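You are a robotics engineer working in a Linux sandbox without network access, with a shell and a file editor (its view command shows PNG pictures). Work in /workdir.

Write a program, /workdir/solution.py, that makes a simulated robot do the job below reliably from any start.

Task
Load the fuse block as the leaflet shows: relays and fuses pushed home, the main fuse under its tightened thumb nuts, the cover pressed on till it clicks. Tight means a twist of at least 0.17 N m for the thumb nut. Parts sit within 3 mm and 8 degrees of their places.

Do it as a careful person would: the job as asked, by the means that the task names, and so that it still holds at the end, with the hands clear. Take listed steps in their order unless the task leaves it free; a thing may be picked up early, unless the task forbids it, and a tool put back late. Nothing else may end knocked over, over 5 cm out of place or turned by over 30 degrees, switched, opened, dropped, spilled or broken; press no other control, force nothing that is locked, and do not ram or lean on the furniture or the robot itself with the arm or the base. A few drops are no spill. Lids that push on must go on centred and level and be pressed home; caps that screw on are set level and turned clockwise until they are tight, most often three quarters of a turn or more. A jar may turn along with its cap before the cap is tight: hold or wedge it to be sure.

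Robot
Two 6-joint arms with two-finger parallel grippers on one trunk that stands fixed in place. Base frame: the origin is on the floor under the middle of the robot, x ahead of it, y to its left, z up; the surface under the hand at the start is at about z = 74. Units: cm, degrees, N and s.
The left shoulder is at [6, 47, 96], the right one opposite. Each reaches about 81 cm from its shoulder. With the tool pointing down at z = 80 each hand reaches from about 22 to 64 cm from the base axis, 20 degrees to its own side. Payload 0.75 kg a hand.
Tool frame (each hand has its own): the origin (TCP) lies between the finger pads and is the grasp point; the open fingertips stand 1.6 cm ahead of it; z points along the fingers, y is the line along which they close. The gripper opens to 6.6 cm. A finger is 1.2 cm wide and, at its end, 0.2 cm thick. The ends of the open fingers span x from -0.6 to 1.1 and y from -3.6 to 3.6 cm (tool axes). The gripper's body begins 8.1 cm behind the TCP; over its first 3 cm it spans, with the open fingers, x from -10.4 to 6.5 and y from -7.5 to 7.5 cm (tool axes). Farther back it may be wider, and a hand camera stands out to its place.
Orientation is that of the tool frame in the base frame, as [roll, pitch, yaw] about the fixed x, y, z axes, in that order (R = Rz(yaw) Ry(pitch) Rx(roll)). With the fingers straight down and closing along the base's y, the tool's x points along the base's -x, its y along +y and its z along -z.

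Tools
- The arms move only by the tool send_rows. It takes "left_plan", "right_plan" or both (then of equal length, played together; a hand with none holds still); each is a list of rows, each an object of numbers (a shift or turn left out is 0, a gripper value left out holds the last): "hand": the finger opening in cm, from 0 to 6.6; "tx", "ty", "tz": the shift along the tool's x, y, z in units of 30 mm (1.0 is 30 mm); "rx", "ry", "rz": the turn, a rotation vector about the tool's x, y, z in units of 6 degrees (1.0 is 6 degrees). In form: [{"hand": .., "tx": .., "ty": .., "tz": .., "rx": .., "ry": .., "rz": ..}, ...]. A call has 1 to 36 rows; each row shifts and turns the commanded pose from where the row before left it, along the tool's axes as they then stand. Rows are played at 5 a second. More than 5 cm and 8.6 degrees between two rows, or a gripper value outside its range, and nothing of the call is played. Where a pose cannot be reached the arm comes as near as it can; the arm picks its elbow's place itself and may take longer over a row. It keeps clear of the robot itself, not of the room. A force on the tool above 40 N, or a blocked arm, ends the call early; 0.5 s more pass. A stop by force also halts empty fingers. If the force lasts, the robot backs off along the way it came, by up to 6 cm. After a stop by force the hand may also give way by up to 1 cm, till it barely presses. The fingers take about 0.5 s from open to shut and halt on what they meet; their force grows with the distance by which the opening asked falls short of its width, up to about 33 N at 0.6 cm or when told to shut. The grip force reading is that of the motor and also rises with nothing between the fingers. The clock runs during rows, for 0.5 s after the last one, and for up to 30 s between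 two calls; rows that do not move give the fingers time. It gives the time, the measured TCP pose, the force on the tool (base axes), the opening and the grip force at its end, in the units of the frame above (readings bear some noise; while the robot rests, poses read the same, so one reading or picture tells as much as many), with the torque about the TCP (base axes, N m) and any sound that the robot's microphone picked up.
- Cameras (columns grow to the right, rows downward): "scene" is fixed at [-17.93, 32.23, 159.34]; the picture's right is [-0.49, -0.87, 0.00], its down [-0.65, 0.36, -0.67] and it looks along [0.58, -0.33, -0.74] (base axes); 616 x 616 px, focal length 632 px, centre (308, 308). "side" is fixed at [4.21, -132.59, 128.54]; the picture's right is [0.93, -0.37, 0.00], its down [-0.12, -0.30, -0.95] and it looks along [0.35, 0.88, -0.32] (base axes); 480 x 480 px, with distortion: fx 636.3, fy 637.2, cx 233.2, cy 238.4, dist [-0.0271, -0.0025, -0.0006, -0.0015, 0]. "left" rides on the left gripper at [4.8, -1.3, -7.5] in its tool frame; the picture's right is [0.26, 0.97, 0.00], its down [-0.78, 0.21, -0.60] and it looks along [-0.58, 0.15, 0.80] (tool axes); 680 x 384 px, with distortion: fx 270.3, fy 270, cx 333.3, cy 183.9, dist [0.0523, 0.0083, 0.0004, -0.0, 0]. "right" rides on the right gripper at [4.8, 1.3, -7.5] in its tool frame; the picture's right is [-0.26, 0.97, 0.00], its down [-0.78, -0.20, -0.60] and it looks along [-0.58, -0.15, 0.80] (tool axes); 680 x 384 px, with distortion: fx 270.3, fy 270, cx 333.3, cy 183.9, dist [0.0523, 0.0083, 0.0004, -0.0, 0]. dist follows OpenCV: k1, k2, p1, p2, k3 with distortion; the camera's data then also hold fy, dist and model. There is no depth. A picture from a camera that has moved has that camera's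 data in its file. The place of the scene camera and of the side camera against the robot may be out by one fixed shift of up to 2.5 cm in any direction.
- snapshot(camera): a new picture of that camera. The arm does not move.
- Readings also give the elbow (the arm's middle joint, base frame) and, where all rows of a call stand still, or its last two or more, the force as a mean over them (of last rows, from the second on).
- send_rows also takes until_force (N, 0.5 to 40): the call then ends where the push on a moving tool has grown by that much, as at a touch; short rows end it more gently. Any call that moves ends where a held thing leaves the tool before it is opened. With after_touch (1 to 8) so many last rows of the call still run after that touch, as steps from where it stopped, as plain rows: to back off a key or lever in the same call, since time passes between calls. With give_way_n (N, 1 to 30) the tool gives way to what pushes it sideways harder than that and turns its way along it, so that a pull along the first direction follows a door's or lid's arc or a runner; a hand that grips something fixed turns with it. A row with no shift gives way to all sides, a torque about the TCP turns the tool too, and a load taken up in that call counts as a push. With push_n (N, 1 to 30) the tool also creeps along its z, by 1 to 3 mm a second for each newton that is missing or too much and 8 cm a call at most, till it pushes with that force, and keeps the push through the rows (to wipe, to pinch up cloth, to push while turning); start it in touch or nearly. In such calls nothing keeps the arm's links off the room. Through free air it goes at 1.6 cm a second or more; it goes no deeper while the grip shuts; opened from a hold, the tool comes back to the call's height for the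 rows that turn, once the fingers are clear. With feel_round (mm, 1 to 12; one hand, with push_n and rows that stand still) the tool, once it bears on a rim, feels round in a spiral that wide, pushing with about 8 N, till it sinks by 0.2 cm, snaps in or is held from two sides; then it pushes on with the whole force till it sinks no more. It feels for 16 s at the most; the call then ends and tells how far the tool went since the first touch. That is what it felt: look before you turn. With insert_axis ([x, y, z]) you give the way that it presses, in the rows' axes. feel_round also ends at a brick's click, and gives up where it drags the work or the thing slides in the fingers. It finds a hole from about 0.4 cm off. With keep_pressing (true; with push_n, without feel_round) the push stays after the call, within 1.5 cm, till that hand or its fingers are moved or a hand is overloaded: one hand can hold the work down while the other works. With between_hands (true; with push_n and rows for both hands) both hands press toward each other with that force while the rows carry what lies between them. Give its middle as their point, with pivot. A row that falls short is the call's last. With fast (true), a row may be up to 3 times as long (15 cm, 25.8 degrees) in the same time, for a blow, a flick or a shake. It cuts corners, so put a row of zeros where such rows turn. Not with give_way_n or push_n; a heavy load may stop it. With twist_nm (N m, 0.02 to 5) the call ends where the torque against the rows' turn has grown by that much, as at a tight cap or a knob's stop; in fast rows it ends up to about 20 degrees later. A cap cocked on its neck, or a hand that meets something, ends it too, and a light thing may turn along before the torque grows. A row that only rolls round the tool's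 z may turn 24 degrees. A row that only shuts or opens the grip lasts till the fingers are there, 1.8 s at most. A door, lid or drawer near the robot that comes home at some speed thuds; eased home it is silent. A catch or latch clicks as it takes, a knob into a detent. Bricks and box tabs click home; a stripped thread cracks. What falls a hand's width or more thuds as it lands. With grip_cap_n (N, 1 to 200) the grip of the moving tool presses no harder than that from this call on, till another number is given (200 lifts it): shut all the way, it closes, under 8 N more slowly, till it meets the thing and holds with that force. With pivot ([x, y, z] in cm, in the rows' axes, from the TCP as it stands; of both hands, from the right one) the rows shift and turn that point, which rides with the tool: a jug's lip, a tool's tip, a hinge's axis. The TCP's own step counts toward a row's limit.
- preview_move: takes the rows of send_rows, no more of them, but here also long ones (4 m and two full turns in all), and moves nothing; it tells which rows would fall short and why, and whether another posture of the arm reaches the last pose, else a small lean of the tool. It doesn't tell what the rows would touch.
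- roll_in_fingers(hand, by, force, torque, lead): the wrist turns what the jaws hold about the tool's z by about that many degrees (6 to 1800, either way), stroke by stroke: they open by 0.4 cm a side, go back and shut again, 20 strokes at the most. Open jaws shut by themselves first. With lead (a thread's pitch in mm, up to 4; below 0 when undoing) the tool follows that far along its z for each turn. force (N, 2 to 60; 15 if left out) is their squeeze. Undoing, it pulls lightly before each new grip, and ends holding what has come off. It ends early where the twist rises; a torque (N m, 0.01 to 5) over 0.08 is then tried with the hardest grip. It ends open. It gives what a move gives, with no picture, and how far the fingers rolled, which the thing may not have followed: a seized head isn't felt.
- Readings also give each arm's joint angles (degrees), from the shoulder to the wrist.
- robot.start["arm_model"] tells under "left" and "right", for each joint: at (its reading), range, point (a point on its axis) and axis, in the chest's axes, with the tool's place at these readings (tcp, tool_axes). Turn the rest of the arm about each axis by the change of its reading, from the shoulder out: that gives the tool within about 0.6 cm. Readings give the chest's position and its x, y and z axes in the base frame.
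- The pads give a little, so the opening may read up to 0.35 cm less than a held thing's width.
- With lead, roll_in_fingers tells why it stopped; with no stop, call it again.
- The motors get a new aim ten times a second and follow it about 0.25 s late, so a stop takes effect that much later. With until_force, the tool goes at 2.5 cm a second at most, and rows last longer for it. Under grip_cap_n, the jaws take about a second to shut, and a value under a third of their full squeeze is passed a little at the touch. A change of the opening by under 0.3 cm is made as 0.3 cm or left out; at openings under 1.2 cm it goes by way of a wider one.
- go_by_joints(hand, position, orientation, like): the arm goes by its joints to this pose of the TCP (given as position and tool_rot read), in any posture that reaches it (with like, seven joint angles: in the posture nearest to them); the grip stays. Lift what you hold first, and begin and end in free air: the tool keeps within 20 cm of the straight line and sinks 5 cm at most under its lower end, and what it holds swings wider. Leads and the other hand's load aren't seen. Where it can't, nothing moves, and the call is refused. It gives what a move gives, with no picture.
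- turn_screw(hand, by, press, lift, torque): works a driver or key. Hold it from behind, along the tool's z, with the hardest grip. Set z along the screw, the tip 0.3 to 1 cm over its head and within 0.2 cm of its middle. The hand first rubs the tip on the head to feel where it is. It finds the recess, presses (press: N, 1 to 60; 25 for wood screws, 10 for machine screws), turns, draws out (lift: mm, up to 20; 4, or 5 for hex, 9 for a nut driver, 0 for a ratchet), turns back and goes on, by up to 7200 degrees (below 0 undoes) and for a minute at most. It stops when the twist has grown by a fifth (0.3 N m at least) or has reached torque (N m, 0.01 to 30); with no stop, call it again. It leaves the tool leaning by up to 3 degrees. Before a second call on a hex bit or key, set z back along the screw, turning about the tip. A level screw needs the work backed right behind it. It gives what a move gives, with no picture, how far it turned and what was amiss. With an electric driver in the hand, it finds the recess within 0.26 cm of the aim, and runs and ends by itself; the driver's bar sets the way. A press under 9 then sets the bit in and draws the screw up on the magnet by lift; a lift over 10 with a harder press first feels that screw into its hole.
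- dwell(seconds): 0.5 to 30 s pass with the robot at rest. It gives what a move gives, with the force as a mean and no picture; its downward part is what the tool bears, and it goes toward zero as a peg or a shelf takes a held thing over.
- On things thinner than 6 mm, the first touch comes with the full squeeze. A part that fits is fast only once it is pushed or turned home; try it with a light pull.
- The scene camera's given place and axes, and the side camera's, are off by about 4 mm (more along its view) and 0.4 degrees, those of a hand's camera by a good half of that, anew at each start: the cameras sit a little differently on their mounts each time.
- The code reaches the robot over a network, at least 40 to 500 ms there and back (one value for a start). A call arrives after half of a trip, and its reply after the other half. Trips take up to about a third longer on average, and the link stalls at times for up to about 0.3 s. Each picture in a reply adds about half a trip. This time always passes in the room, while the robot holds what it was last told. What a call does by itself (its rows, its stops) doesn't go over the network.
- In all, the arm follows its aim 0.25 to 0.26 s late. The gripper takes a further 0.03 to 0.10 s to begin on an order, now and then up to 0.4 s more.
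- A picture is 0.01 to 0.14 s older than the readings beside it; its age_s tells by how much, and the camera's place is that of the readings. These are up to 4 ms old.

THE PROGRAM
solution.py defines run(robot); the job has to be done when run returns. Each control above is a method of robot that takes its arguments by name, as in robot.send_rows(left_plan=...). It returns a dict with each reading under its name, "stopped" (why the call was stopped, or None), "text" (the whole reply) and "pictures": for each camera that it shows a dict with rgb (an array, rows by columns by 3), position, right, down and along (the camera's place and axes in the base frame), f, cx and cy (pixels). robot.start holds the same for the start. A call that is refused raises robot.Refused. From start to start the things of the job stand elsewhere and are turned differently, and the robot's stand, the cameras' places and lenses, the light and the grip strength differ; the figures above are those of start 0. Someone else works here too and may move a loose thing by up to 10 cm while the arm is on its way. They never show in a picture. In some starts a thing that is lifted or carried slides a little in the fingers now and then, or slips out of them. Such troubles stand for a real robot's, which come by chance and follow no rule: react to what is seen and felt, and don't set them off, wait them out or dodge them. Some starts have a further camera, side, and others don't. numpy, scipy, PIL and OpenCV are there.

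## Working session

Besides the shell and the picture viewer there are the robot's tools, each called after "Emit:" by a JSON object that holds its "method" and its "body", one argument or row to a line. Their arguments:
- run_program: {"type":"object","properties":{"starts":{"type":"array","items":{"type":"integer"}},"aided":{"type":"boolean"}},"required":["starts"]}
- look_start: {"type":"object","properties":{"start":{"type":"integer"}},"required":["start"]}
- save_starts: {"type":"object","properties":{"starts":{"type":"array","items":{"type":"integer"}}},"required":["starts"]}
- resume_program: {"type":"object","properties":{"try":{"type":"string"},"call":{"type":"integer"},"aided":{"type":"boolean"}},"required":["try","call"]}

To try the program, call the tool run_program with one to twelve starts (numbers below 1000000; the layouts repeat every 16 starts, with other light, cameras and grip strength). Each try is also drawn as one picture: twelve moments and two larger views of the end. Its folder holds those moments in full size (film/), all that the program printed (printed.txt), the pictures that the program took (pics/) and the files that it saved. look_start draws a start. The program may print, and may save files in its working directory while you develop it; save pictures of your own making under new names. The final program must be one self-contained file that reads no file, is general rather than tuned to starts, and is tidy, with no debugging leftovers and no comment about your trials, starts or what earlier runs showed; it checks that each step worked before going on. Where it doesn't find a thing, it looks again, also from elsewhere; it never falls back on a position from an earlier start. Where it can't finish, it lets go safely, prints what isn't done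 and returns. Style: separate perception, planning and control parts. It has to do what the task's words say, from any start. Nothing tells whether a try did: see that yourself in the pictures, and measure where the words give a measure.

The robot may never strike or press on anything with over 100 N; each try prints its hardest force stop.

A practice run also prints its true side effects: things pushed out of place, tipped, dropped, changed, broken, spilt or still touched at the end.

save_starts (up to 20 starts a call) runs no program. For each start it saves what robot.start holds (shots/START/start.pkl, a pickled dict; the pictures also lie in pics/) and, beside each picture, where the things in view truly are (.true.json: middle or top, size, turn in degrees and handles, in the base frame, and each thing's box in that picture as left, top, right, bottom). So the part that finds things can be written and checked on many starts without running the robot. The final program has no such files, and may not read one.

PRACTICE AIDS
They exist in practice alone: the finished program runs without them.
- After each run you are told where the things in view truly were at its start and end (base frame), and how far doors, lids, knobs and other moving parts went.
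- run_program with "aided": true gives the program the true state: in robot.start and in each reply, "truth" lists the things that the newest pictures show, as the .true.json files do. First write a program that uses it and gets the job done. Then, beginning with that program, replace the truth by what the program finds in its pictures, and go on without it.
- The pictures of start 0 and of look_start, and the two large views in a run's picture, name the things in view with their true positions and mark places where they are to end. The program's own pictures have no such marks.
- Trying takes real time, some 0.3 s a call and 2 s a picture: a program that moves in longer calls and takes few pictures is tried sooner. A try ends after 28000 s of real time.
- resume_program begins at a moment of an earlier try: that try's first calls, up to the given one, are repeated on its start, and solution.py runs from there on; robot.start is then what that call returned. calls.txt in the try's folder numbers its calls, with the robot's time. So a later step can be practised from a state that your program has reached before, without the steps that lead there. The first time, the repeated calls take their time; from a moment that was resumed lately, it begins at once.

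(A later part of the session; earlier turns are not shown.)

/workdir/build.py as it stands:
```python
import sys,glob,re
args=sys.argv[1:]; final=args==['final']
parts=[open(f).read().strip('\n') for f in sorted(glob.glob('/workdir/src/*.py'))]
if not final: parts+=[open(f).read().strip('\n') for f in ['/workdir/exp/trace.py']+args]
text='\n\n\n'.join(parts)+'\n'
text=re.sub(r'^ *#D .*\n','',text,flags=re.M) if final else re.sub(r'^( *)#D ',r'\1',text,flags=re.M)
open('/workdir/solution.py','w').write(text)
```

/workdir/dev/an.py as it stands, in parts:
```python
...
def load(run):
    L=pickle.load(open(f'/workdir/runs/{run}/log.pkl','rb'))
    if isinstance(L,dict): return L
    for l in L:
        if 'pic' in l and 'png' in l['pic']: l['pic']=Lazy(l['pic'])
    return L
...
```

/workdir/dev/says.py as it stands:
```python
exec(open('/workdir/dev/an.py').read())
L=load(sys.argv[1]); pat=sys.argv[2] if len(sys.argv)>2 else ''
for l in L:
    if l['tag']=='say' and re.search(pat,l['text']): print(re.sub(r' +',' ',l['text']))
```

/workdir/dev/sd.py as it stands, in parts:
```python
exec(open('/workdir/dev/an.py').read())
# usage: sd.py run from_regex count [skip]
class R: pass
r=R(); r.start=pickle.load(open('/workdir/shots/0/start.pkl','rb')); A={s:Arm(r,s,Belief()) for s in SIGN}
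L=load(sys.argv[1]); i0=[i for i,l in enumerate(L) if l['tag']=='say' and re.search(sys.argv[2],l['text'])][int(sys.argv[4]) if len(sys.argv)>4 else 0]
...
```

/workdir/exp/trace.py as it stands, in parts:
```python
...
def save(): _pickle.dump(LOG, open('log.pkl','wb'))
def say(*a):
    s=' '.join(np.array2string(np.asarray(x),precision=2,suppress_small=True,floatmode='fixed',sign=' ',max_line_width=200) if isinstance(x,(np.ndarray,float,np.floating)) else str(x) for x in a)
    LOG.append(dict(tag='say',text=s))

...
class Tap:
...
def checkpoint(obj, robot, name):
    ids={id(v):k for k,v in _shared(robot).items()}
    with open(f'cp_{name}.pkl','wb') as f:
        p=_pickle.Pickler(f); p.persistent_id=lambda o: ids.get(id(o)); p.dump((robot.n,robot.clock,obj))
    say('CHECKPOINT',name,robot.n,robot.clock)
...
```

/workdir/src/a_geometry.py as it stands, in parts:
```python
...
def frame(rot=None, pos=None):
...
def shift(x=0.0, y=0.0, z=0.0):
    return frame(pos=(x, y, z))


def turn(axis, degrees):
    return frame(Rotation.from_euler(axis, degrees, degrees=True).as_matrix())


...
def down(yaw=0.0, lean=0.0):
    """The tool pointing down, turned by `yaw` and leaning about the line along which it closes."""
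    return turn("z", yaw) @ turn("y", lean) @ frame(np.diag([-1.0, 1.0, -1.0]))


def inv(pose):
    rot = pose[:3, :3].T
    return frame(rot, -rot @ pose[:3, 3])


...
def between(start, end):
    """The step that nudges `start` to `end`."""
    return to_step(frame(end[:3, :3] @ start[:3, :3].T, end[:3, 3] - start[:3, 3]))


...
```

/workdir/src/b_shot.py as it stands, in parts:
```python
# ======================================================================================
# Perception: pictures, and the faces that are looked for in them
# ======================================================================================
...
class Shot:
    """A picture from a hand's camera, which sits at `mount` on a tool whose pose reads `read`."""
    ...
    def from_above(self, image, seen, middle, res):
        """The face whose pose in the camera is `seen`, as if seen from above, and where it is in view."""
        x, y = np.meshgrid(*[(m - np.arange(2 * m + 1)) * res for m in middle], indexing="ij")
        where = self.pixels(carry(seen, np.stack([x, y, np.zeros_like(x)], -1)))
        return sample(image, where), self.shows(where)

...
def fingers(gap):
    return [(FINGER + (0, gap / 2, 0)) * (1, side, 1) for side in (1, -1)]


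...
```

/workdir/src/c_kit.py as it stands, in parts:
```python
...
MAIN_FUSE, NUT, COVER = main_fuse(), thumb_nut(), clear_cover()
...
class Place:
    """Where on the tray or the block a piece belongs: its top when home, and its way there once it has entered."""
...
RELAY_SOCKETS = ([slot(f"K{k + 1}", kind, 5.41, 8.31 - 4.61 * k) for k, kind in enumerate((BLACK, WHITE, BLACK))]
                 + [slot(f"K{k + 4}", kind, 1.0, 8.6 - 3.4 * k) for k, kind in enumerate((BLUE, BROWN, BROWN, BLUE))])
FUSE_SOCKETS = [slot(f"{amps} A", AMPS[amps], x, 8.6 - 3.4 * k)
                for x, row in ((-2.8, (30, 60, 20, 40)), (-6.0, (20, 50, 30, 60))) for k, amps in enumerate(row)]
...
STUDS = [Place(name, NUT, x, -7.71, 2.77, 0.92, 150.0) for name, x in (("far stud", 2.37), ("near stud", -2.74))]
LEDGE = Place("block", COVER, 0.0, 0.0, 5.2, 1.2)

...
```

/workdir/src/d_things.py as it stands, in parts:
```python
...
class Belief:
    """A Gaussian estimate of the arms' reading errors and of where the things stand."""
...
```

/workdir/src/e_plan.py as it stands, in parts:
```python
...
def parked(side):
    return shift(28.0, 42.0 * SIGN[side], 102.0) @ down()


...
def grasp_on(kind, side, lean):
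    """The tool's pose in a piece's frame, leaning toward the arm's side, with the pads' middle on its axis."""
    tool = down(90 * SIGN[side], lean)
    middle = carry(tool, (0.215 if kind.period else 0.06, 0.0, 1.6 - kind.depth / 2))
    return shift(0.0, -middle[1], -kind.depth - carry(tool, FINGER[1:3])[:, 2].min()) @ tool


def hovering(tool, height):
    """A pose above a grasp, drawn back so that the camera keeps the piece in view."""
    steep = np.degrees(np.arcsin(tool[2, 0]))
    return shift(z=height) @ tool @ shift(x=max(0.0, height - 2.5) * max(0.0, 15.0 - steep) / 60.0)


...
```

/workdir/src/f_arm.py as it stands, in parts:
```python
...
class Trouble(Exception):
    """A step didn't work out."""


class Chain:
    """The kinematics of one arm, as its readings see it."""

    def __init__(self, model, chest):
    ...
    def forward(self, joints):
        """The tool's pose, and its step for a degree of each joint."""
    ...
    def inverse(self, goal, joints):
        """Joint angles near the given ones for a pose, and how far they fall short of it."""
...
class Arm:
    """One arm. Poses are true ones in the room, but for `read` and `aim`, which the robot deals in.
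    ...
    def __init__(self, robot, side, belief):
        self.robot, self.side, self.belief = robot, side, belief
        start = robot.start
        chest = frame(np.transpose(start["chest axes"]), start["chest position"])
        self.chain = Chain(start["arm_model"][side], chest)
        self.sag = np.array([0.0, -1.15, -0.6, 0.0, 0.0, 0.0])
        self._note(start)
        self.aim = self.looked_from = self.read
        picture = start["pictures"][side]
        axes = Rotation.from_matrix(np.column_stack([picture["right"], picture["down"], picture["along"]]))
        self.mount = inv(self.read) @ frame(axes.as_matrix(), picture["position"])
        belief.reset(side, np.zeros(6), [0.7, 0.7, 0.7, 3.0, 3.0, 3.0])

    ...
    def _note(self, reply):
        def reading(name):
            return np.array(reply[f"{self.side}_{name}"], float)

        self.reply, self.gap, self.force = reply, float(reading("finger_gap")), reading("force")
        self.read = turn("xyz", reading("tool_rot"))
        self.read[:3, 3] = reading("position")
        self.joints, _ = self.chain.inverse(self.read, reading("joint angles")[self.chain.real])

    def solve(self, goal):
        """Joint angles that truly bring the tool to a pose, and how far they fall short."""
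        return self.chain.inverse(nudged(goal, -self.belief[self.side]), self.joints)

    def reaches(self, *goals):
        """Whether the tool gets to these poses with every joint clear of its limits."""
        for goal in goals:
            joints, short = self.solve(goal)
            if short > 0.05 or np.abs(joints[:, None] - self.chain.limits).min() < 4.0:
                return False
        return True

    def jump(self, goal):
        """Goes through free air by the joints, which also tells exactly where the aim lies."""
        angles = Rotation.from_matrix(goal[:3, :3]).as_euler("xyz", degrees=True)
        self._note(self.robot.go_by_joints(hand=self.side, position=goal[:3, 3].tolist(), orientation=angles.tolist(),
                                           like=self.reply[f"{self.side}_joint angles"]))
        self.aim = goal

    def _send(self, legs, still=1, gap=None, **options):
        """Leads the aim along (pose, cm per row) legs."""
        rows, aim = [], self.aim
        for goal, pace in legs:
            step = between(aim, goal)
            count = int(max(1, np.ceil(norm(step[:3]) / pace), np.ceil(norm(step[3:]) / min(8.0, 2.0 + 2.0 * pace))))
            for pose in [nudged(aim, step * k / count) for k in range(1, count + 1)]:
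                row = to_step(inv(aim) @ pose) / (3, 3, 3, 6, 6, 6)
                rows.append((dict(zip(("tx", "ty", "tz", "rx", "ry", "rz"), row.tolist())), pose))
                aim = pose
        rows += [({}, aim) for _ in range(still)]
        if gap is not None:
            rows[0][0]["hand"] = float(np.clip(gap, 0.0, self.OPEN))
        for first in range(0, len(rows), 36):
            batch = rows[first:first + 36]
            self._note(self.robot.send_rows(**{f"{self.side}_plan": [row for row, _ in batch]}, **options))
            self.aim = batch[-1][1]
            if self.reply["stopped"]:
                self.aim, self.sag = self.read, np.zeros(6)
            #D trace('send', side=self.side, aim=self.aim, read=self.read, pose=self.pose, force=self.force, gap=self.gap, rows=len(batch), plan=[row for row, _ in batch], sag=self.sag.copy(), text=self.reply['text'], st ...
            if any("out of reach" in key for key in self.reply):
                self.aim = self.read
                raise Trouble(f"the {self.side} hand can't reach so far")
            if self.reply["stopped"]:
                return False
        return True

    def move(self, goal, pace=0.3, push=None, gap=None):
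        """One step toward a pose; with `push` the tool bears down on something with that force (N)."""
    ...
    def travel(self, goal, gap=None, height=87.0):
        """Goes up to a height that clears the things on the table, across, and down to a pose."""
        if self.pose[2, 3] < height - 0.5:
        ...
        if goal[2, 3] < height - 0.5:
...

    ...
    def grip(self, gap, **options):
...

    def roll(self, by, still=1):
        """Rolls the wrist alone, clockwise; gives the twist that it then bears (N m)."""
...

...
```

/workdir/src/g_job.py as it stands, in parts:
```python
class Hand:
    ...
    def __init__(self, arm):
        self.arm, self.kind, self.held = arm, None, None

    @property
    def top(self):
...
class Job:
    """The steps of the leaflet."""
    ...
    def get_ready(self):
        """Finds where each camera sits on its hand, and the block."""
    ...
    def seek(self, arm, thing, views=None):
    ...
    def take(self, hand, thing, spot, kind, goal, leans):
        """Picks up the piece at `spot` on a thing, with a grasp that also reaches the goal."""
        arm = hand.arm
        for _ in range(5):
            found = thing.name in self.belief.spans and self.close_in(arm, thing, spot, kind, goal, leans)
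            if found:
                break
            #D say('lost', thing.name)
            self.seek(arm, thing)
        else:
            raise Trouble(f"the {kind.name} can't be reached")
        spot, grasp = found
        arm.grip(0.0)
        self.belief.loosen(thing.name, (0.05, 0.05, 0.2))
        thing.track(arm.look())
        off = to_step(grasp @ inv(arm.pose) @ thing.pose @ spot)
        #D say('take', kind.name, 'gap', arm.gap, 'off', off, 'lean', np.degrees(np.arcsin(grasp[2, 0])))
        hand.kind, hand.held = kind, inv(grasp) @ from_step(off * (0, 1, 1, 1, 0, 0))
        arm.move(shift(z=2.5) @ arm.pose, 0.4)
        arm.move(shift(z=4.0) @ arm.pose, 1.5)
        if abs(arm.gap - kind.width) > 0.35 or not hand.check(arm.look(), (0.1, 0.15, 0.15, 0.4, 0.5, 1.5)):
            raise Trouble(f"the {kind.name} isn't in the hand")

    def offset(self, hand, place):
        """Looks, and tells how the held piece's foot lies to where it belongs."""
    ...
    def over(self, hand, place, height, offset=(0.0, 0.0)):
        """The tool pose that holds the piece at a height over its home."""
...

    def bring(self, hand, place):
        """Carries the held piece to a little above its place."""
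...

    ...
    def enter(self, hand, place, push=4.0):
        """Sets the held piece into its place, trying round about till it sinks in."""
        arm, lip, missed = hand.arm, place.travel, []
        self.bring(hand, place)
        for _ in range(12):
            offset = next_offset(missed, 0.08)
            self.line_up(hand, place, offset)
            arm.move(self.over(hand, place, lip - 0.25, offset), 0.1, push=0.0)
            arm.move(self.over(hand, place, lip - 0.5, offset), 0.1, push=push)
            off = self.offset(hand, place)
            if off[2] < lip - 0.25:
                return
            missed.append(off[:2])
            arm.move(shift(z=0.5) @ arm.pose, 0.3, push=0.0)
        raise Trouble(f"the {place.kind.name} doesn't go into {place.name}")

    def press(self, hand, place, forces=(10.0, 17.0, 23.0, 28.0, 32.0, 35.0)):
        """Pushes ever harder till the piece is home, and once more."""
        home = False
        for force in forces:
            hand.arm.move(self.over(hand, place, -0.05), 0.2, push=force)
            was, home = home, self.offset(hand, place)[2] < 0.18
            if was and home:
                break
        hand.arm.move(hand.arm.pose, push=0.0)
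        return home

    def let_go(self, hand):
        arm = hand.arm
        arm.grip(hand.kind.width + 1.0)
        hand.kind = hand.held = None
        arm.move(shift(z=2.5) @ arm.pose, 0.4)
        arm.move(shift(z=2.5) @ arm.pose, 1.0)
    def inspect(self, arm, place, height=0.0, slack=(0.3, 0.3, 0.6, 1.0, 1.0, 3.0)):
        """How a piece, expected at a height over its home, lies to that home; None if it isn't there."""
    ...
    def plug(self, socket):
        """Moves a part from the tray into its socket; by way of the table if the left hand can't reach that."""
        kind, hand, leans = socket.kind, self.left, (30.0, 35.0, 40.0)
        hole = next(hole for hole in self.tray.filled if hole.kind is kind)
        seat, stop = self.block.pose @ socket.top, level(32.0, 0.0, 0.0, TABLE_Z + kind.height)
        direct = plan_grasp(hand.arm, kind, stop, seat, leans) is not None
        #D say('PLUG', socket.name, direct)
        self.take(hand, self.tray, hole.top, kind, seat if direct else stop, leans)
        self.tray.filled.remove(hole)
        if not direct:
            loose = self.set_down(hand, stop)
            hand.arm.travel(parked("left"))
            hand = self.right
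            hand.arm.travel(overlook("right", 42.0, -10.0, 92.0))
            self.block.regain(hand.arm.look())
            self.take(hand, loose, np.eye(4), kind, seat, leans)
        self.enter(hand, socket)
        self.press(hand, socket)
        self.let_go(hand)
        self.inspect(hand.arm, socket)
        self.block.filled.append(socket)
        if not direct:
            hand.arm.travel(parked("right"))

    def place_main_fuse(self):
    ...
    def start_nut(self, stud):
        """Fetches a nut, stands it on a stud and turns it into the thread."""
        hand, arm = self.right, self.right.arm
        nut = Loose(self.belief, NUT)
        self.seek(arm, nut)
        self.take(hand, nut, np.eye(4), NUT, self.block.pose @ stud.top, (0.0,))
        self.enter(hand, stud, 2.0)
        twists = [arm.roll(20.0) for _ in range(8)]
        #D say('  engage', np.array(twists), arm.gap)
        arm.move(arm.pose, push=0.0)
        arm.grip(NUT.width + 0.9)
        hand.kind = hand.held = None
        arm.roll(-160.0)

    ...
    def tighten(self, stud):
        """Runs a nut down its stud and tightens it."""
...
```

```bash
cd /workdir && cp -r src old/v6 2>/dev/null; cat > exp/z1.py <<'EOF'
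def go(robot):
    b=Belief(); arm=Arm(robot,'right',b)
    P=shift(47.9,-3.8,85.0)@down(-90,15)
    arm.jump(shift(z=5)@P)
    arm._send([(P,0.5)],still=3)
    q0,_=arm.chain.inverse(P,arm.joints)
    def rep(tag):
        qa,_=arm.chain.inverse(arm.aim,arm.joints)
        say(tag.ljust(10),'aim',(qa-q0)[[1,2,4]],'q',(arm.joints-q0)[[1,2,4]],'lead',(qa-arm.joints)[[1,2,4]],'pos',between(P,arm.read)[:3],'F',np.round(arm.force),arm.reply['clock'])
    rep('start')
    for d in [(0,0,0),(1,0,0),(2,0,0),(0,0,0),(-2,0,0),(0,0,0),(0,1,0),(0,2,0),(0,0,0),(0,-2,0),(0,0,0),(1,-2,1),(0,0,0),(-1,2,-1),(0,0,0),(0,0,1),(0,0,0),(0,1,-1),(0,0,0)]:
        q=q0.copy(); q[[1,2,4]]+=d
        arm._send([(arm.chain.forward(q)[0],4.0)],still=1); rep(str(d).replace(' ',''))
        arm._note(robot.dwell(seconds=0.5)); rep(' dwell')
        arm._send([],still=1); rep(' still')
        arm._send([],still=4); rep(' still4')
def run(robot):
    try: go(Tap(robot))
    finally: save()
EOF
python3 build.py exp/z1.py
```

```text
(no output)
```

Emit:
{"method": "run_program", "body": {
  "starts": [0],
  "aided": true
}}

```text
start 0: the program ran to its end; ended at 104 s after 78 calls; force stops 0; side effects: none; picture: runs/027_start0/film.png
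truly, at the start (base frame, cm): main fuse middle [53.6, -22.5, 74.7], turned -109.0 degrees; large relay middle [47.0, 34.6, 76.5], turned 91.0 degrees; large relay middle [47.0, 40.1, 76.5], turned 91.0 degrees; large relay middle [47.1, 29.1, 76.5], turned 91.0 degrees; small relay middle [47.1, 23.6, 76.5], turned 91.0 degrees; small relay middle [41.4, 18.0, 76.5], turned 91.0 degrees; small relay middle [41.3, 23.5, 76.5], turned 91.0 degrees; small relay middle [47.2, 18.1, 76.5], turned 91.0 degrees; maxi fuse middle [36.5, 29.0, 76.2], turned 91.0 degrees; maxi fuse middle [41.2, 34.5, 76.2], turned 91.0 degrees; maxi fuse middle [36.4, 40.0, 76.2], turned 91.0 degrees; maxi fuse middle [36.6, 18.0, 76.2], turned 91.0 degrees; maxi fuse middle [36.4, 34.5, 76.2], turned 91.0 degrees; maxi fuse middle [41.2, 40.0, 76.2], turned 91.0 degrees; maxi fuse middle [36.5, 23.5, 76.2], turned 91.0 degrees; maxi fuse middle [41.3, 29.0, 76.2], turned 91.0 degrees
truly, at the end (base frame, cm): main fuse middle [53.6, -22.5, 74.7], turned -109.0 degrees; large relay middle [47.0, 34.6, 76.5], turned 91.0 degrees; large relay middle [47.0, 40.1, 76.5], turned 91.0 degrees; large relay middle [47.1, 29.1, 76.5], turned 91.0 degrees; small relay middle [47.1, 23.6, 76.5], turned 91.0 degrees; small relay middle [41.4, 18.0, 76.5], turned 91.0 degrees; small relay middle [41.3, 23.5, 76.5], turned 91.0 degrees; small relay middle [47.2, 18.1, 76.5], turned 91.0 degrees; maxi fuse middle [36.5, 29.0, 76.2], turned 91.0 degrees; maxi fuse middle [41.2, 34.5, 76.2], turned 91.0 degrees; maxi fuse middle [36.4, 40.0, 76.2], turned 91.0 degrees; maxi fuse middle [36.6, 18.0, 76.2], turned 91.0 degrees; maxi fuse middle [36.4, 34.5, 76.2], turned 91.0 degrees; maxi fuse middle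 [41.2, 40.0, 76.2], turned 91.0 degrees; maxi fuse middle [36.5, 23.5, 76.2], turned 91.0 degrees; maxi fuse middle [41.3, 29.0, 76.2], turned 91.0 degrees
```

```bash
cd /workdir && python3 dev/says.py 027_start0; grep -o 'right_joint angles.*' runs/027_start0/calls.txt | head -3; head -c 600 runs/027_start0/calls.txt
```

```text
start aim [ 0.00 0.00 0.00] q [ 0.56 -0.16 0.31] lead [-0.56 0.16 -0.31] pos [-0.01 -0.21 -0.53] F [ 2.00 2.00 4.00] 5.20
(0,0,0) aim [-0.00 0.00 0.00] q [ 0.62 -0.22 0.37] lead [-0.62 0.22 -0.37] pos [-0.02 -0.21 -0.57] F [ 1.00 1.00 4.00] 6.40
 dwell aim [-0.00 0.00 -0.00] q [ 0.58 -0.08 0.27] lead [-0.58 0.08 -0.27] pos [-0.03 -0.23 -0.60] F [ 0.00 0.00 3.00] 7.70
 still aim [-0.00 0.00 -0.00] q [ 0.63 -0.12 0.34] lead [-0.63 0.12 -0.34] pos [-0.04 -0.24 -0.63] F [-0.00 -1.00 4.00] 8.80
 still4 aim [-0.00 0.00 -0.00] q [ 0.63 -0.04 0.27] lead [-0.63 0.04 -0.27] pos [-0.06 -0.23 -0.67] F [ 0.00 0.00 3.00] 10.40
(1,0,0) aim [ 1.00 -0.00 0.00] q [ 1.50 -0.11 0.30] lead [-0.50 0.11 -0.30] pos [-0.23 -0.28 -1.52] F [-4.00 -3.00 2.00] 11.60
 dwell aim [ 1.00 0.00 -0.00] q [ 1.47 -0.01 0.22] lead [-0.47 0.01 -0.22] pos [-0.25 -0.28 -1.55] F [-3.00 -3.00 3.00] 12.90
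 still aim [ 1.00 0.00 -0.00] q [ 1.51 -0.01 0.26] lead [-0.51 0.01 -0.26] pos [-0.27 -0.29 -1.59] F [-3.00 -2.00 2.00] 14.00
 still4 aim [ 1.00 0.00 -0.00] q [ 1.56 -0.03 0.30] lead [-0.56 0.03 -0.30] pos [-0.28 -0.30 -1.63] F [-3.00 -3.00 2.00] 15.60
(2,0,0) aim [ 2.00 0.00 -0.00] q [ 2.31 0.18 0.12] lead [-0.31 -0.18 -0.12] pos [-0.43 -0.44 -2.52] F [ 3.00 2.00 3.00] 16.80
 dwell aim [ 2.00 0.00 -0.00] q [ 2.29 0.32 -0.02] lead [-0.29 -0.32 0.02] pos [-0.44 -0.45 -2.57] F [ 1.00 2.00 3.00] 18.10
 still aim [ 2.00 0.00 -0.00] q [ 2.43 0.10 0.11] lead [-0.43 -0.10 -0.11] pos [-0.43 -0.43 -2.61] F [ 2.00 1.00 4.00] 19.10
 still4 aim [ 2.00 0.00 -0.00] q [ 2.46 0.14 0.12] lead [-0.46 -0.14 -0.12] pos [-0.45 -0.45 -2.66] F [ 1.00 1.00 3.00] 20.80
(0,0,0) aim [-0.00 0.01 -0.01] q [ 2.06 0.56 -0.15] lead [-2.07 -0.55 0.15] pos [-0.44 -0.47 -2.47] F [19.00 17.00 -4.00] 22.00
 dwell aim [-0.00 0.01 -0.01] q [ 2.04 0.54 -0.12] lead [-2.05 -0.53 0.11] pos [-0.44 -0.47 -2.44] F [15.00 14.00 -5.00] 23.30
 still aim [-0.00 0.01 -0.01] q [ 2.08 0.41 -0.03] lead [-2.08 -0.41 0.03] pos [-0.44 -0.44 -2.41] F [14.00 13.00 -4.00] 24.30
 still4 aim [-0.00 0.01 -0.01] q [ 1.99 0.52 -0.11] lead [-1.99 -0.51 0.10] pos [-0.44 -0.44 -2.37] F [13.00 11.00 -4.00] 26.00
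(-2,0,0) aim [-2.00 0.01 -0.01] q [-0.01 0.58 -0.14] lead [-1.99 -0.58 0.13] pos [-0.14 -0.16 -0.32] F [10.00 9.00 -5.00] 27.30
 dwell aim [-2.00 0.01 -0.01] q [-0.06 0.59 -0.10] lead [-1.94 -0.58 0.10] pos [-0.15 -0.16 -0.28] F [ 6.00 6.00 -5.00] 28.50
 still aim [-2.00 0.01 -0.00] q [-0.09 0.58 -0.10] lead [-1.91 -0.57 0.09] pos [-0.16 -0.13 -0.23] F [ 7.00 6.00 -4.00] 29.60
 still4 aim [-2.00 0.01 -0.00] q [-0.11 0.50 -0.01] lead [-1.90 -0.50 0.01] pos [-0.16 -0.12 -0.18] F [ 6.00 5.00 -4.00] 31.20
(0,0,0) aim [-0.00 0.00 -0.00] q [ 0.40 0.26 0.27] lead [-0.40 -0.26 -0.27] pos [-0.21 -0.20 -0.59] F [-3.00 -3.00 3.00] 32.40
 dwell aim [-0.00 0.00 -0.00] q [ 0.38 0.36 0.20] lead [-0.38 -0.36 -0.20] pos [-0.22 -0.21 -0.62] F [-3.00 -2.00 4.00] 33.70
 still aim [-0.00 0.00 -0.00] q [ 0.39 0.38 0.17] lead [-0.39 -0.37 -0.17] pos [-0.22 -0.21 -0.64] F [-3.00 -2.00 3.00] 34.80
 still4 aim [-0.00 0.00 -0.00] q [ 0.42 0.41 0.11] lead [-0.42 -0.41 -0.11] pos [-0.23 -0.20 -0.68] F [-3.00 -3.00 2.00] 36.50
(0,1,0) aim [ 0.00 1.00 0.00] q [ 0.89 0.26 0.41] lead [-0.89 0.74 -0.41] pos [-0.32 -0.30 -1.11] F [-2.00 -2.00 3.00] 37.70
 dwell aim [ 0.00 1.00 0.00] q [ 0.84 0.44 0.29] lead [-0.84 0.56 -0.29] pos [-0.34 -0.32 -1.15] F [-2.00 -3.00 2.00] 39.10
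 still aim [ 0.00 1.00 0.00] q [ 0.86 0.39 0.38] lead [-0.86 0.61 -0.38] pos [-0.35 -0.33 -1.15] F [-3.00 -3.00 3.00] 40.10
 still4 aim [ 0.00 1.00 0.00] q [ 0.93 0.36 0.42] lead [-0.93 0.64 -0.42] pos [-0.36 -0.34 -1.20] F [-3.00 -2.00 2.00] 41.70
(0,2,0) aim [-0.00 2.00 -0.00] q [ 0.88 2.34 -0.14] lead [-0.88 -0.34 0.14] pos [-0.87 -0.83 -2.23] F [ 8.00 7.00 1.00] 42.90
 dwell aim [-0.00 2.00 -0.00] q [ 0.85 2.43 -0.21] lead [-0.85 -0.43 0.20] pos [-0.88 -0.84 -2.25] F [ 6.00 6.00 1.00] 44.20
 still aim [-0.00 2.00 -0.00] q [ 0.82 2.51 -0.25] lead [-0.82 -0.51 0.25] pos [-0.89 -0.85 -2.26] F [ 6.00 5.00 2.00] 45.20
 still4 aim [-0.00 2.00 -0.00] q [ 0.79 2.59 -0.30] lead [-0.79 -0.59 0.30] pos [-0.91 -0.85 -2.27] F [ 5.00 5.00 2.00] 46.80
(0,0,0) aim [-0.00 0.00 -0.00] q [ 0.88 1.07 -0.18] lead [-0.88 -1.07 0.18] pos [-0.42 -0.43 -1.52] F [-11.00 -11.00 -1.00] 48.10
 dwell aim [-0.00 0.00 -0.00] q [ 0.91 0.94 -0.09] lead [-0.92 -0.93 0.09] pos [-0.41 -0.41 -1.49] F [-9.00 -9.00 -2.00] 49.40
 still aim [-0.00 0.00 -0.00] q [ 0.88 0.99 -0.18] lead [-0.88 -0.99 0.18] pos [-0.40 -0.40 -1.48] F [-8.00 -9.00 -1.00] 50.40
 still4 aim [-0.00 0.00 -0.00] q [ 0.87 0.94 -0.19] lead [-0.87 -0.94 0.19] pos [-0.39 -0.37 -1.44] F [-8.00 -7.00 0.00] 52.00
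(0,-2,0) aim [-0.00 -2.00 -0.00] q [ 0.95 -0.90 -0.11] lead [-0.95 -1.09 0.10] pos [ 0.18 0.16 -0.48] F [-10.00 -10.00 -1.00] 53.20
 dwell aim [-0.00 -2.00 -0.00] q [ 1.01 -1.09 0.01] lead [-1.01 -0.91 -0.01] pos [ 0.20 0.18 -0.45] F [-9.00 -8.00 -1.00] 54.50
 still aim [-0.00 -2.00 -0.00] q [ 0.98 -1.05 -0.06] lead [-0.98 -0.95 0.05] pos [ 0.21 0.19 -0.43] F [-8.00 -7.00 -1.00] 55.50
 still4 aim [-0.00 -2.00 -0.00] q [ 0.98 -1.07 -0.12] lead [-0.98 -0.92 0.12] pos [ 0.23 0.21 -0.42] F [-7.00 -6.00 -1.00] 57.10
(0,0,0) aim [-0.00 0.00 -0.00] q [ 0.88 0.92 -0.40] lead [-0.88 -0.92 0.39] pos [-0.32 -0.33 -1.43] F [ 11.00 10.00 1.00] 58.30
 dwell aim [-0.00 0.00 -0.00] q [ 0.84 1.01 -0.45] lead [-0.84 -1.00 0.45] pos [-0.34 -0.33 -1.44] F [ 10.00 9.00 0.00] 59.60
 still aim [-0.00 0.00 -0.00] q [ 0.83 1.05 -0.48] lead [-0.83 -1.05 0.48] pos [-0.34 -0.34 -1.45] F [ 9.00 8.00 1.00] 60.60
 still4 aim [-0.00 0.00 -0.00] q [ 0.80 1.14 -0.53] lead [-0.80 -1.13 0.53] pos [-0.36 -0.34 -1.46] F [ 9.00 8.00 -1.00] 62.30
(1,-2,1) aim [ 1.00 -2.00 1.00] q [ 0.89 0.10 0.22] lead [ 0.11 -2.10 0.78] pos [-0.25 -0.18 -1.01] F [-16.00 -15.00 1.00] 63.50
 dwell aim [ 1.00 -2.00 1.00] q [ 0.89 0.10 0.22] lead [ 0.11 -2.10 0.78] pos [-0.25 -0.18 -1.01] F [-15.00 -12.00 0.00] 64.80
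 still aim [ 1.00 -2.00 1.00] q [ 0.92 0.02 0.29] lead [ 0.07 -2.01 0.71] pos [-0.25 -0.17 -1.00] F [-14.00 -11.00 -0.00] 65.80
 still4 aim [ 1.00 -2.00 1.00] q [ 0.97 -0.06 0.33] lead [ 0.03 -1.94 0.67] pos [-0.24 -0.16 -1.00] F [-12.00 -10.00 0.00] 67.40
(0,0,0) aim [-0.00 0.00 -0.00] q [ 0.80 1.28 -0.48] lead [-0.80 -1.28 0.48] pos [-0.43 -0.39 -1.55] F [ 11.00 10.00 1.00] 68.70
 dwell aim [-0.00 0.00 -0.00] q [ 0.81 1.29 -0.50] lead [-0.81 -1.29 0.49] pos [-0.43 -0.39 -1.56] F [ 10.00 9.00 0.00] 70.00
 still aim [-0.00 0.00 -0.00] q [ 0.83 1.25 -0.42] lead [-0.84 -1.24 0.42] pos [-0.44 -0.40 -1.57] F [ 11.00 9.00 0.00] 71.00
 still4 aim [-0.00 0.00 -0.00] q [ 0.81 1.29 -0.44] lead [-0.81 -1.28 0.44] pos [-0.45 -0.40 -1.57] F [ 8.00 8.00 -0.00] 72.60
(-1,2,-1) aim [-1.00 2.00 -1.00] q [ 0.80 2.34 -0.95] lead [-1.80 -0.33 -0.05] pos [-0.67 -0.61 -2.11] F [17.00 14.00 -2.00] 73.80
 dwell aim [-1.00 2.00 -1.00] q [ 0.77 2.37 -0.96] lead [-1.77 -0.37 -0.05] pos [-0.68 -0.61 -2.10] F [15.00 13.00 -3.00] 75.30
 still aim [-1.00 2.00 -1.00] q [ 0.67 2.54 -1.10] lead [-1.68 -0.53 0.10] pos [-0.68 -0.62 -2.09] F [14.00 12.00 -1.00] 76.30
 still4 aim [-1.00 2.00 -1.00] q [ 0.65 2.57 -1.11] lead [-1.65 -0.57 0.11] pos [-0.69 -0.62 -2.08] F [13.00 11.00 -3.00] 77.90
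(0,0,0) aim [-0.00 0.00 -0.00] q [ 0.80 1.19 -0.18] lead [-0.81 -1.19 0.18] pos [-0.50 -0.41 -1.52] F [-10.00 -8.00 -2.00] 79.10
 dwell aim [-0.00 0.00 -0.00] q [ 0.77 1.23 -0.25] lead [-0.77 -1.23 0.25] pos [-0.49 -0.40 -1.50] F [-3.00 -2.00 -1.00] 80.30
 still aim [-0.00 0.00 -0.00] q [ 0.79 1.18 -0.22] lead [-0.79 -1.18 0.21] pos [-0.48 -0.40 -1.49] F [-3.00 -2.00 0.00] 81.40
 still4 aim [-0.00 0.00 -0.00] q [ 0.74 1.23 -0.30] lead [-0.74 -1.23 0.30] pos [-0.47 -0.39 -1.47] F [-2.00 -2.00 0.00] 83.00
(0,0,1) aim [-0.00 0.00 1.00] q [ 0.67 1.10 0.51] lead [-0.68 -1.10 0.48] pos [-0.66 -0.48 -1.35] F [ 3.00 3.00 0.00] 84.30
 dwell aim [-0.00 0.00 1.00] q [ 0.66 1.14 0.50] lead [-0.66 -1.13 0.50] pos [-0.66 -0.49 -1.35] F [ 2.00 2.00 0.00] 85.50
 still aim [-0.00 0.00 1.00] q [ 0.66 1.14 0.49] lead [-0.66 -1.14 0.51] pos [-0.66 -0.49 -1.36] F [ 1.00 1.00 -0.00] 86.50
 still4 aim [-0.00 0.00 1.00] q [ 0.64 1.18 0.47] lead [-0.64 -1.18 0.53] pos [-0.66 -0.50 -1.36] F [ 2.00 2.00 -1.00] 88.10
(0,0,0) aim [-0.00 0.00 -0.00] q [ 0.76 0.95 0.21] lead [-0.76 -0.95 -0.21] pos [-0.51 -0.41 -1.34] F [-10.00 -9.00 -2.00] 89.30
 dwell aim [-0.00 0.00 -0.00] q [ 0.73 1.00 0.13] lead [-0.73 -0.99 -0.13] pos [-0.50 -0.40 -1.33] F [-9.00 -8.00 -0.00] 90.60
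 still aim [-0.00 0.00 -0.00] q [ 0.76 0.91 0.19] lead [-0.76 -0.90 -0.19] pos [-0.49 -0.39 -1.31] F [-8.00 -8.00 -0.00] 91.60
 still4 aim [-0.00 0.00 -0.00] q [ 0.74 0.92 0.11] lead [-0.74 -0.92 -0.12] pos [-0.47 -0.38 -1.30] F [-7.00 -6.00 -1.00] 93.20
(0,1,-1) aim [-0.00 1.00 -1.00] q [ 0.73 1.50 -0.84] lead [-0.73 -0.50 -0.16] pos [-0.38 -0.38 -1.57] F [ 4.00 5.00 3.00] 94.30
 dwell aim [-0.00 1.00 -1.00] q [ 0.72 1.55 -0.88] lead [-0.72 -0.55 -0.12] pos [-0.38 -0.39 -1.59] F [ 3.00 2.00 2.00] 95.70
 still aim [-0.00 1.00 -1.00] q [ 0.71 1.60 -0.92] lead [-0.72 -0.60 -0.08] pos [-0.39 -0.39 -1.61] F [ 2.00 2.00 3.00] 96.70
 still4 aim [-0.00 1.00 -1.00] q [ 0.73 1.64 -0.89] lead [-0.73 -0.64 -0.11] pos [-0.41 -0.41 -1.64] F [ 1.00 2.00 2.00] 98.30
(0,0,0) aim [-0.00 0.00 -0.00] q [ 0.73 1.39 -0.23] lead [-0.74 -1.38 0.23] pos [-0.52 -0.46 -1.54] F [-2.00 -2.00 0.00] 99.50
 dwell aim [-0.00 0.00 -0.00] q [ 0.66 1.50 -0.33] lead [-0.66 -1.50 0.33] pos [-0.52 -0.46 -1.52] F [-2.00 -2.00 -1.00] 100.80
 still aim [-0.00 0.00 -0.00] q [ 0.70 1.42 -0.28] lead [-0.70 -1.41 0.28] pos [-0.51 -0.45 -1.51] F [-2.00 -2.00 -0.00] 101.80
 still4 aim [-0.00 0.00 -0.00] q [ 0.71 1.38 -0.26] lead [-0.71 -1.37 0.25] pos [-0.51 -0.44 -1.50] F [-0.00 -1.00 -1.00] 103.40
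1 1.8 s go_by_joints
2 5.2 s send_rows
3 6.4 s send_rows
4 7.7 s dwell
5 8.8 s send_rows
6 10.4 s send_rows
7 11.6 s send_rows
8 12.9 s dwell
9 14.0 s send_rows
10 15.6 s send_rows
11 16.8 s send_rows
12 18.1 s dwell
13 19.1 s send_rows
14 20.8 s send_rows
15 22.0 s send_rows
16 23.3 s dwell
17 24.3 s send_rows
18 26.0 s send_rows
19 27.3 s send_rows
20 28.5 s dwell
21 29.6 s send_rows
22 31.2 s send_rows
23 32.4 s send_rows
24 33.7 s dwell
25 34.8 s send_rows
26 36.5 s send_rows
27 37.7 s send_rows
28 39.1 s dwell
29 40.1 s send_rows
30 41.7 s send_rows
31 42.9 s send_rows
32 44.2 s dwell
33 
```

```bash
cd /workdir && ls shots | tr '\n' ' '; cat > dev/lay.py <<'EOF'
exec(open('/workdir/dev/an.py').read())
tiles=[]
for s in range(16):
    st=pickle.load(open(f'/workdir/shots/{s}/start.pkl','rb')); p=st['pictures']['scene']
    T=frame(np.column_stack([p['right'],p['down'],p['along']]),p['position'])
    sh=Shot(p,'left',T,np.eye(4))
    v,ok=sh.from_above(sh.rgb,inv(T)@shift(45,-5,75),np.array([100,270]),0.22)
    v=np.ascontiguousarray(v.astype(np.uint8)); cv2.putText(v,str(s),(5,20),0,0.6,(255,255,0),2); tiles.append(v)
im=np.vstack([np.hstack(tiles[i:i+3]+[np.zeros_like(tiles[0])]*(3-len(tiles[i:i+3]))) for i in range(0,16,3)])
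cv2.imwrite('/workdir/lay.png',im[...,::-1])
class R: pass
r=R(); r.start=pickle.load(open('/workdir/shots/0/start.pkl','rb')); a=Arm(r,'right',Belief())
a.joints=a.solve(shift(45,-25,85)@down(-90,0))[0]
for y in (-5,-10,-15,-20,-25,-30,-40,-50):
    out=[]
    for lean in (0,10,20,30):
        g=grasp_on(NUT,'right',lean)
        xs=[x for x in range(15,80) if a.reaches(shift(x,y,76.1)@g,hovering(shift(x,y,76.1)@g,9))]
        out.append((xs[0],xs[-1]) if xs else None)
    print(y,out)
EOF
python3 dev/lay.py; python3 - <<'EOF'
import pickle
L=pickle.load(open('/workdir/runs/026_start0/log.pkl','rb'))
print([l['text'] for l in L if l['tag']=='send' and 'snap' in l['text']][0])
EOF
```

```text
0 1 10 11 12 13 14 15 2 3 4 5 6 7 8 9 -5 [(15, 46), (15, 51), (15, 53), (15, 55)]
-10 [(15, 51), (15, 54), (15, 56), (15, 58)]
-15 [(15, 55), (15, 57), (15, 59), (15, 60)]
-20 [(15, 58), (15, 60), (15, 61), (15, 62)]
-25 [(15, 60), (15, 62), (15, 63), (15, 63)]
-30 [(15, 62), (15, 63), (15, 64), (15, 64)]
-40 [(15, 64), (15, 65), (16, 64), (15, 64)]
-50 [(15, 65), (15, 64), (15, 64), (15, 62)]
clock: 92.1
left_position: [27.52, 41.57, 102.12]
left_tool_rot: [177.3, 3.9, 179.8]
left_force: [0.9, -0.6, 0.5]
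left_moment: [-0.03, 0.02, 0.02]
left_finger_gap: 6.6
left_grasp_force: 0.0
left_joint angles: [17.5, -27.7, 0.0, 124.0, -3.8, 80.8, 17.9]
left_elbow: [-2.29, 49.59, 125.3]
right_position: [47.88, -4.75, 84.48]
right_tool_rot: [-178.0, -13.5, 88.0]
right_force: [-18.7, -16.0, 17.3]
right_moment: [0.58, -0.15, -0.09]
right_finger_gap: 1.36
right_grasp_force: 33.0
right_joint angles: [41.5, 51.8, 0.0, 49.7, 11.8, 70.9, 130.1]
right_elbow: [26.39, -28.91, 109.9]
right joints allow a turn about the tool's z of: [40.0, -300.0]
chest position: [-0.05, -0.01, 96.0]
chest axes: [[1.0, 0.0, 0.0005], [0.0, 1.0, 0.0002], [-0.0005, -0.0002, 1.0]]
heard: snap
```

View /workdir/lay.png

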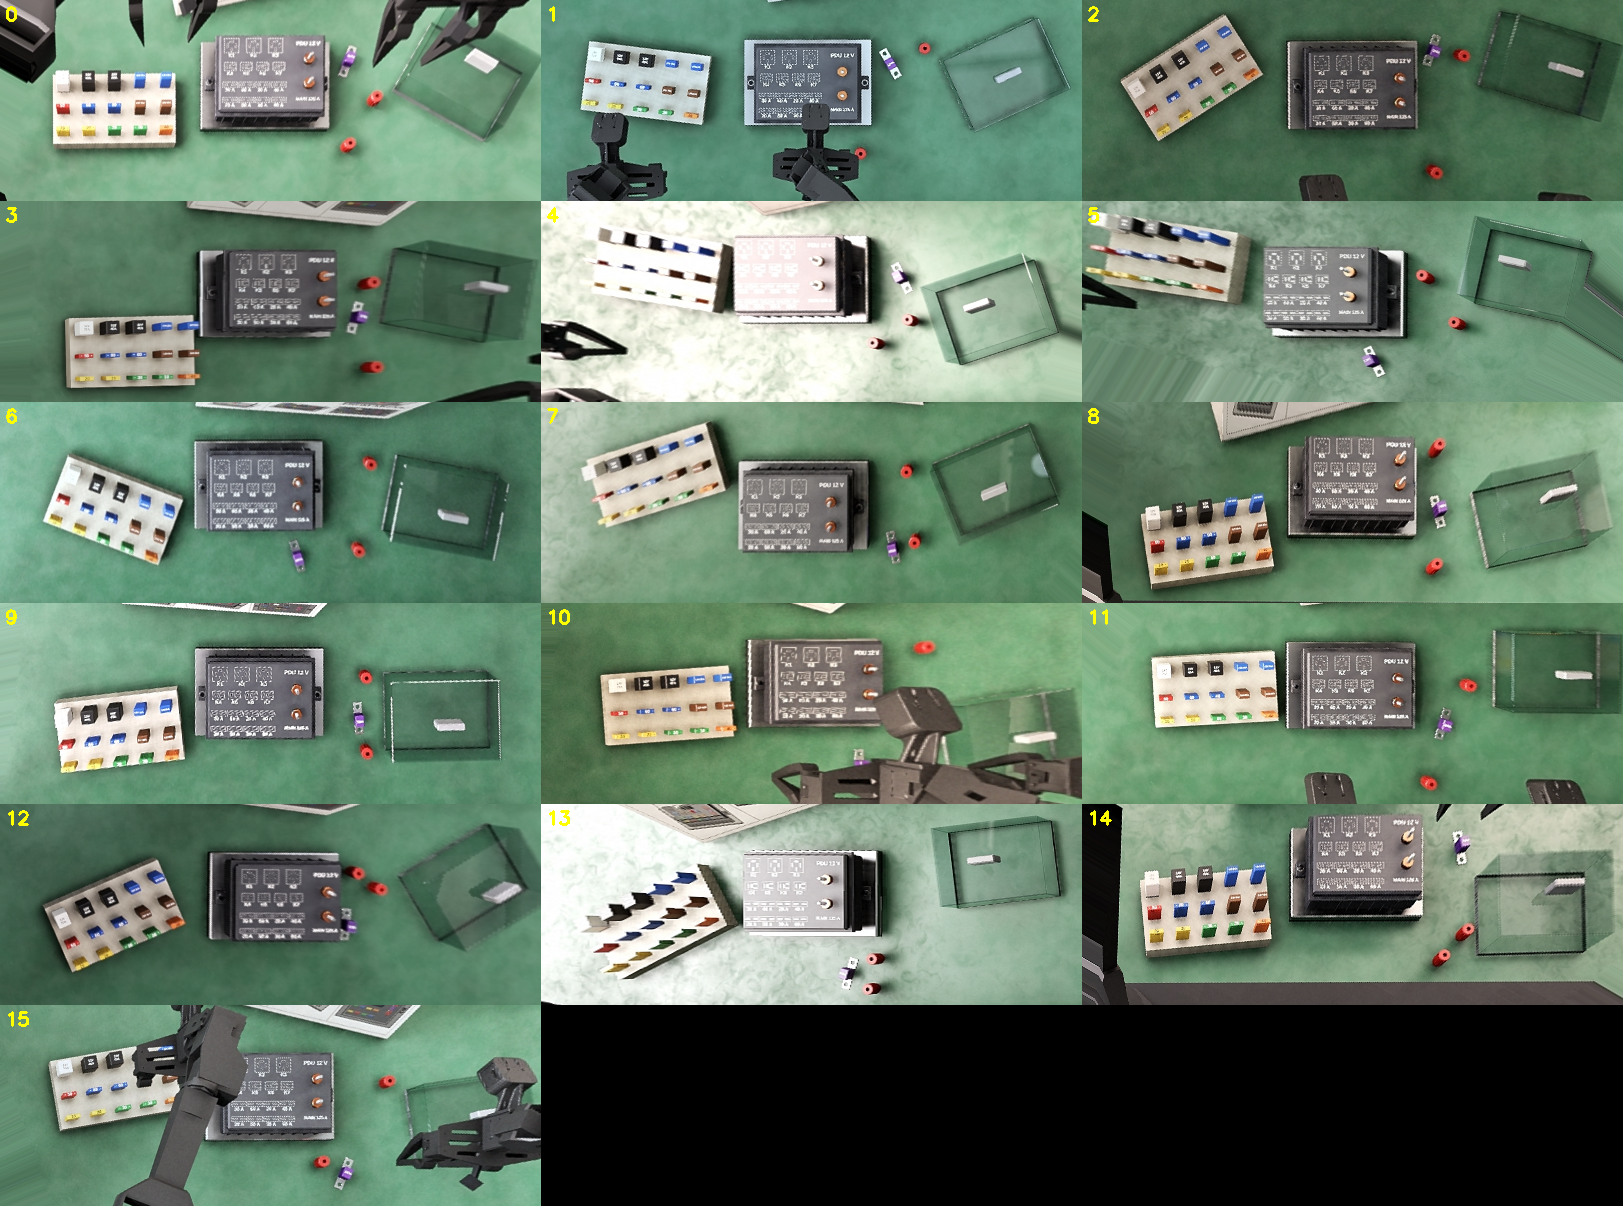

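```bash
cd /workdir && python3 - <<'EOF'
import re
def sub(f,a,b):
    s=open(f).read(); assert s.count(a)==1,(f,a,s.count(a)); open(f,'w').write(s.replace(a,b))
sub('src/c_kit.py','LEDGE = Place("block", COVER, 0.0, 0.0, 5.2, 1.2)','LEDGE = Place("block", COVER, -0.19, 0.0, 5.66, 0.8)')
sub('src/f_arm.py','''    """A step didn't work out."""
''','''    """A step didn't work out."""


class Dropped(Trouble):
    """A piece has left the fingers."""
''')
sub('src/f_arm.py','''        self.sag = np.array([0.0, -1.15, -0.6, 0.0, 0.0, 0.0])
''','''        self.sag = np.array([0.0, -1.15, -0.6, 0.0, 0.0, 0.0])
        self.load, self.snapped = None, False
''')
sub('src/f_arm.py','''        self.read = turn("xyz", reading("tool_rot"))
''','''        self.snapped |= "snap" in reply["text"]
        self.read = turn("xyz", reading("tool_rot"))
''')
sub('src/f_arm.py','''            if any("out of reach" in key for key in self.reply):
''','''            if self.load and self.gap < self.load.width - 0.5:
                raise Dropped(f"the {self.load.name} has slipped out of the fingers")
            if any("out of reach" in key for key in self.reply):
''')
g=open('src/g_job.py').read()
g=g.replace('''        self.arm, self.kind, self.held = arm, None, None

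''','''        self.arm, self.held = arm, None

    @property
    def kind(self):
        return self.arm.load

''')
g=g.replace("hand.kind, hand.held = kind, inv(grasp)","arm.load, hand.held = kind, inv(grasp)")
g=g.replace('''    def press(self, hand, place, forces=(10.0, 17.0, 23.0, 28.0, 32.0, 35.0)):
        """Pushes ever harder till the piece is home, and once more."""
        home = False
        for force in forces:
            hand.arm.move(self.over(hand, place, -0.05), 0.2, push=force)
            was, home = home, self.offset(hand, place)[2] < 0.18
            if was and home:
                break
        hand.arm.move(hand.arm.pose, push=0.0)
        return home

    def let_go(self, hand):
        arm = hand.arm
        arm.grip(hand.kind.width + 1.0)
        hand.kind = hand.held = None
''','''    def press(self, hand, place):
        """Pushes ever harder till the piece snaps home."""
        arm = hand.arm
        for force in (8.0, 14.0, 19.0, 24.0, 28.0, 32.0, 35.0):
            arm.move(self.over(hand, place, -0.05), 0.2, push=force)
            if self.offset(hand, place)[2] < 0.25 and arm.snapped:
                break
        arm.move(arm.pose, push=0.0)
        return arm.snapped

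    def let_go(self, hand):
        arm = hand.arm
        gap, arm.load = hand.kind.width + 1.0, None
        arm.grip(gap)
''')
g=g.replace('''        self.bring(hand, place)
        for _ in range(12):
''','''        self.bring(hand, place)
        arm.snapped = False
        for _ in range(12):
''')
g=g.replace('''        arm.grip(NUT.width + 0.9)
        hand.kind = hand.held = None
        arm.roll(-160.0)''','''        arm.load = None
        arm.grip(NUT.width + 0.9)
        arm.roll(-160.0)''')
g=g.replace('''        self.press(hand, socket)
''','''        ok = self.press(hand, socket)
        #D say('  snapped', ok)
''')
g+='''
    def clear_for_right_hand(self):
        self.left.arm.travel(parked("left"))
        self.seek(self.right.arm, self.cover)
        self.boxes = [self.block, self.cover]

    def close_cover(self):
        hand = self.right
        self.boxes = []
        self.take(hand, self.cover, np.eye(4), COVER, self.block.pose @ LEDGE.top, (20.0, 30.0, 10.0, 40.0))
        self.enter(hand, LEDGE)
        ok = self.press(hand, LEDGE)
        #D say('  snapped', ok)
        self.let_go(hand)
        self.inspect(hand.arm, LEDGE)
        hand.arm.travel(parked("right"), height=90.0)
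'''
open('src/g_job.py','w').write(g)
EOF
cat > exp/full.py <<'EOF'
def go(robot):
    j=Job(robot); j.get_ready()
    for k,s in enumerate(RELAY_SOCKETS+FUSE_SOCKETS):
        j.plug(s); checkpoint(j,robot,f'p{k}')
    j.clear_for_right_hand()
    j.place_main_fuse(); checkpoint(j,robot,'fuse')
    for k,stud in enumerate(STUDS):
        j.start_nut(stud); checkpoint(j,robot,f'start{k}')
        j.tighten(stud); checkpoint(j,robot,f'tight{k}')
    j.close_cover()
def run(robot):
    try: go(Tap(robot))
    except Trouble as t: print('TROUBLE',t); say('TROUBLE',t)
    finally: save()
EOF
python3 build.py exp/full.py
```

```text
(no output)
```

Emit:
{"method": "run_program", "body": {
  "starts": [0],
  "aided": true
}}

```text
start 0: the program ran to its end; ended at 672 s after 440 calls; force stops 0; side effects: wj fuse1 is still touched; picture: runs/028_start0/film.png
truly, at the start (base frame, cm): main fuse middle [53.6, -22.5, 74.7], turned -109.0 degrees; large relay middle [47.0, 34.6, 76.5], turned 91.0 degrees; large relay middle [47.0, 40.1, 76.5], turned 91.0 degrees; large relay middle [47.1, 29.1, 76.5], turned 91.0 degrees; small relay middle [47.1, 23.6, 76.5], turned 91.0 degrees; small relay middle [41.4, 18.0, 76.5], turned 91.0 degrees; small relay middle [41.3, 23.5, 76.5], turned 91.0 degrees; small relay middle [47.2, 18.1, 76.5], turned 91.0 degrees; maxi fuse middle [36.5, 29.0, 76.2], turned 91.0 degrees; maxi fuse middle [41.2, 34.5, 76.2], turned 91.0 degrees; maxi fuse middle [36.4, 40.0, 76.2], turned 91.0 degrees; maxi fuse middle [36.6, 18.0, 76.2], turned 91.0 degrees; maxi fuse middle [36.4, 34.5, 76.2], turned 91.0 degrees; maxi fuse middle [41.2, 40.0, 76.2], turned 91.0 degrees; maxi fuse middle [36.5, 23.5, 76.2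], turned 91.0 degrees; maxi fuse middle [41.3, 29.0, 76.2], turned 91.0 degrees
truly, at the end (base frame, cm): main fuse middle [53.6, -22.5, 74.7], turned -109.0 degrees; large relay middle [53.3, 4.5, 79.2], turned 90.0 degrees; large relay middle [53.3, -0.1, 79.2], turned 90.0 degrees; large relay middle [53.3, -4.7, 79.2], turned 90.0 degrees; small relay middle [48.9, 4.8, 79.3], turned 90.0 degrees; small relay middle [48.9, -2.0, 79.3], turned 90.0 degrees; small relay middle [48.9, 1.4, 79.3], turned 90.0 degrees; small relay middle [48.9, -5.4, 79.3], turned 90.0 degrees; maxi fuse middle [36.6, 28.8, 83.3], turned 90.0 degrees; maxi fuse middle [41.2, 34.5, 76.2], turned 91.0 degrees; maxi fuse middle [36.4, 40.0, 76.2], turned 91.0 degrees; maxi fuse middle [36.6, 18.0, 76.2], turned 91.0 degrees; maxi fuse middle [36.4, 34.5, 76.2], turned 91.0 degrees; maxi fuse middle [41.2, 40.0, 76.2], turned 91.0 degrees; maxi fuse middle [36.6, 23.5, 76.2], turned 91.0 degrees; maxi fuse middle [41.3, 29.0, 76.2], turned 91.0 degrees
TROUBLE the 30 A fuse isn't in the hand
```

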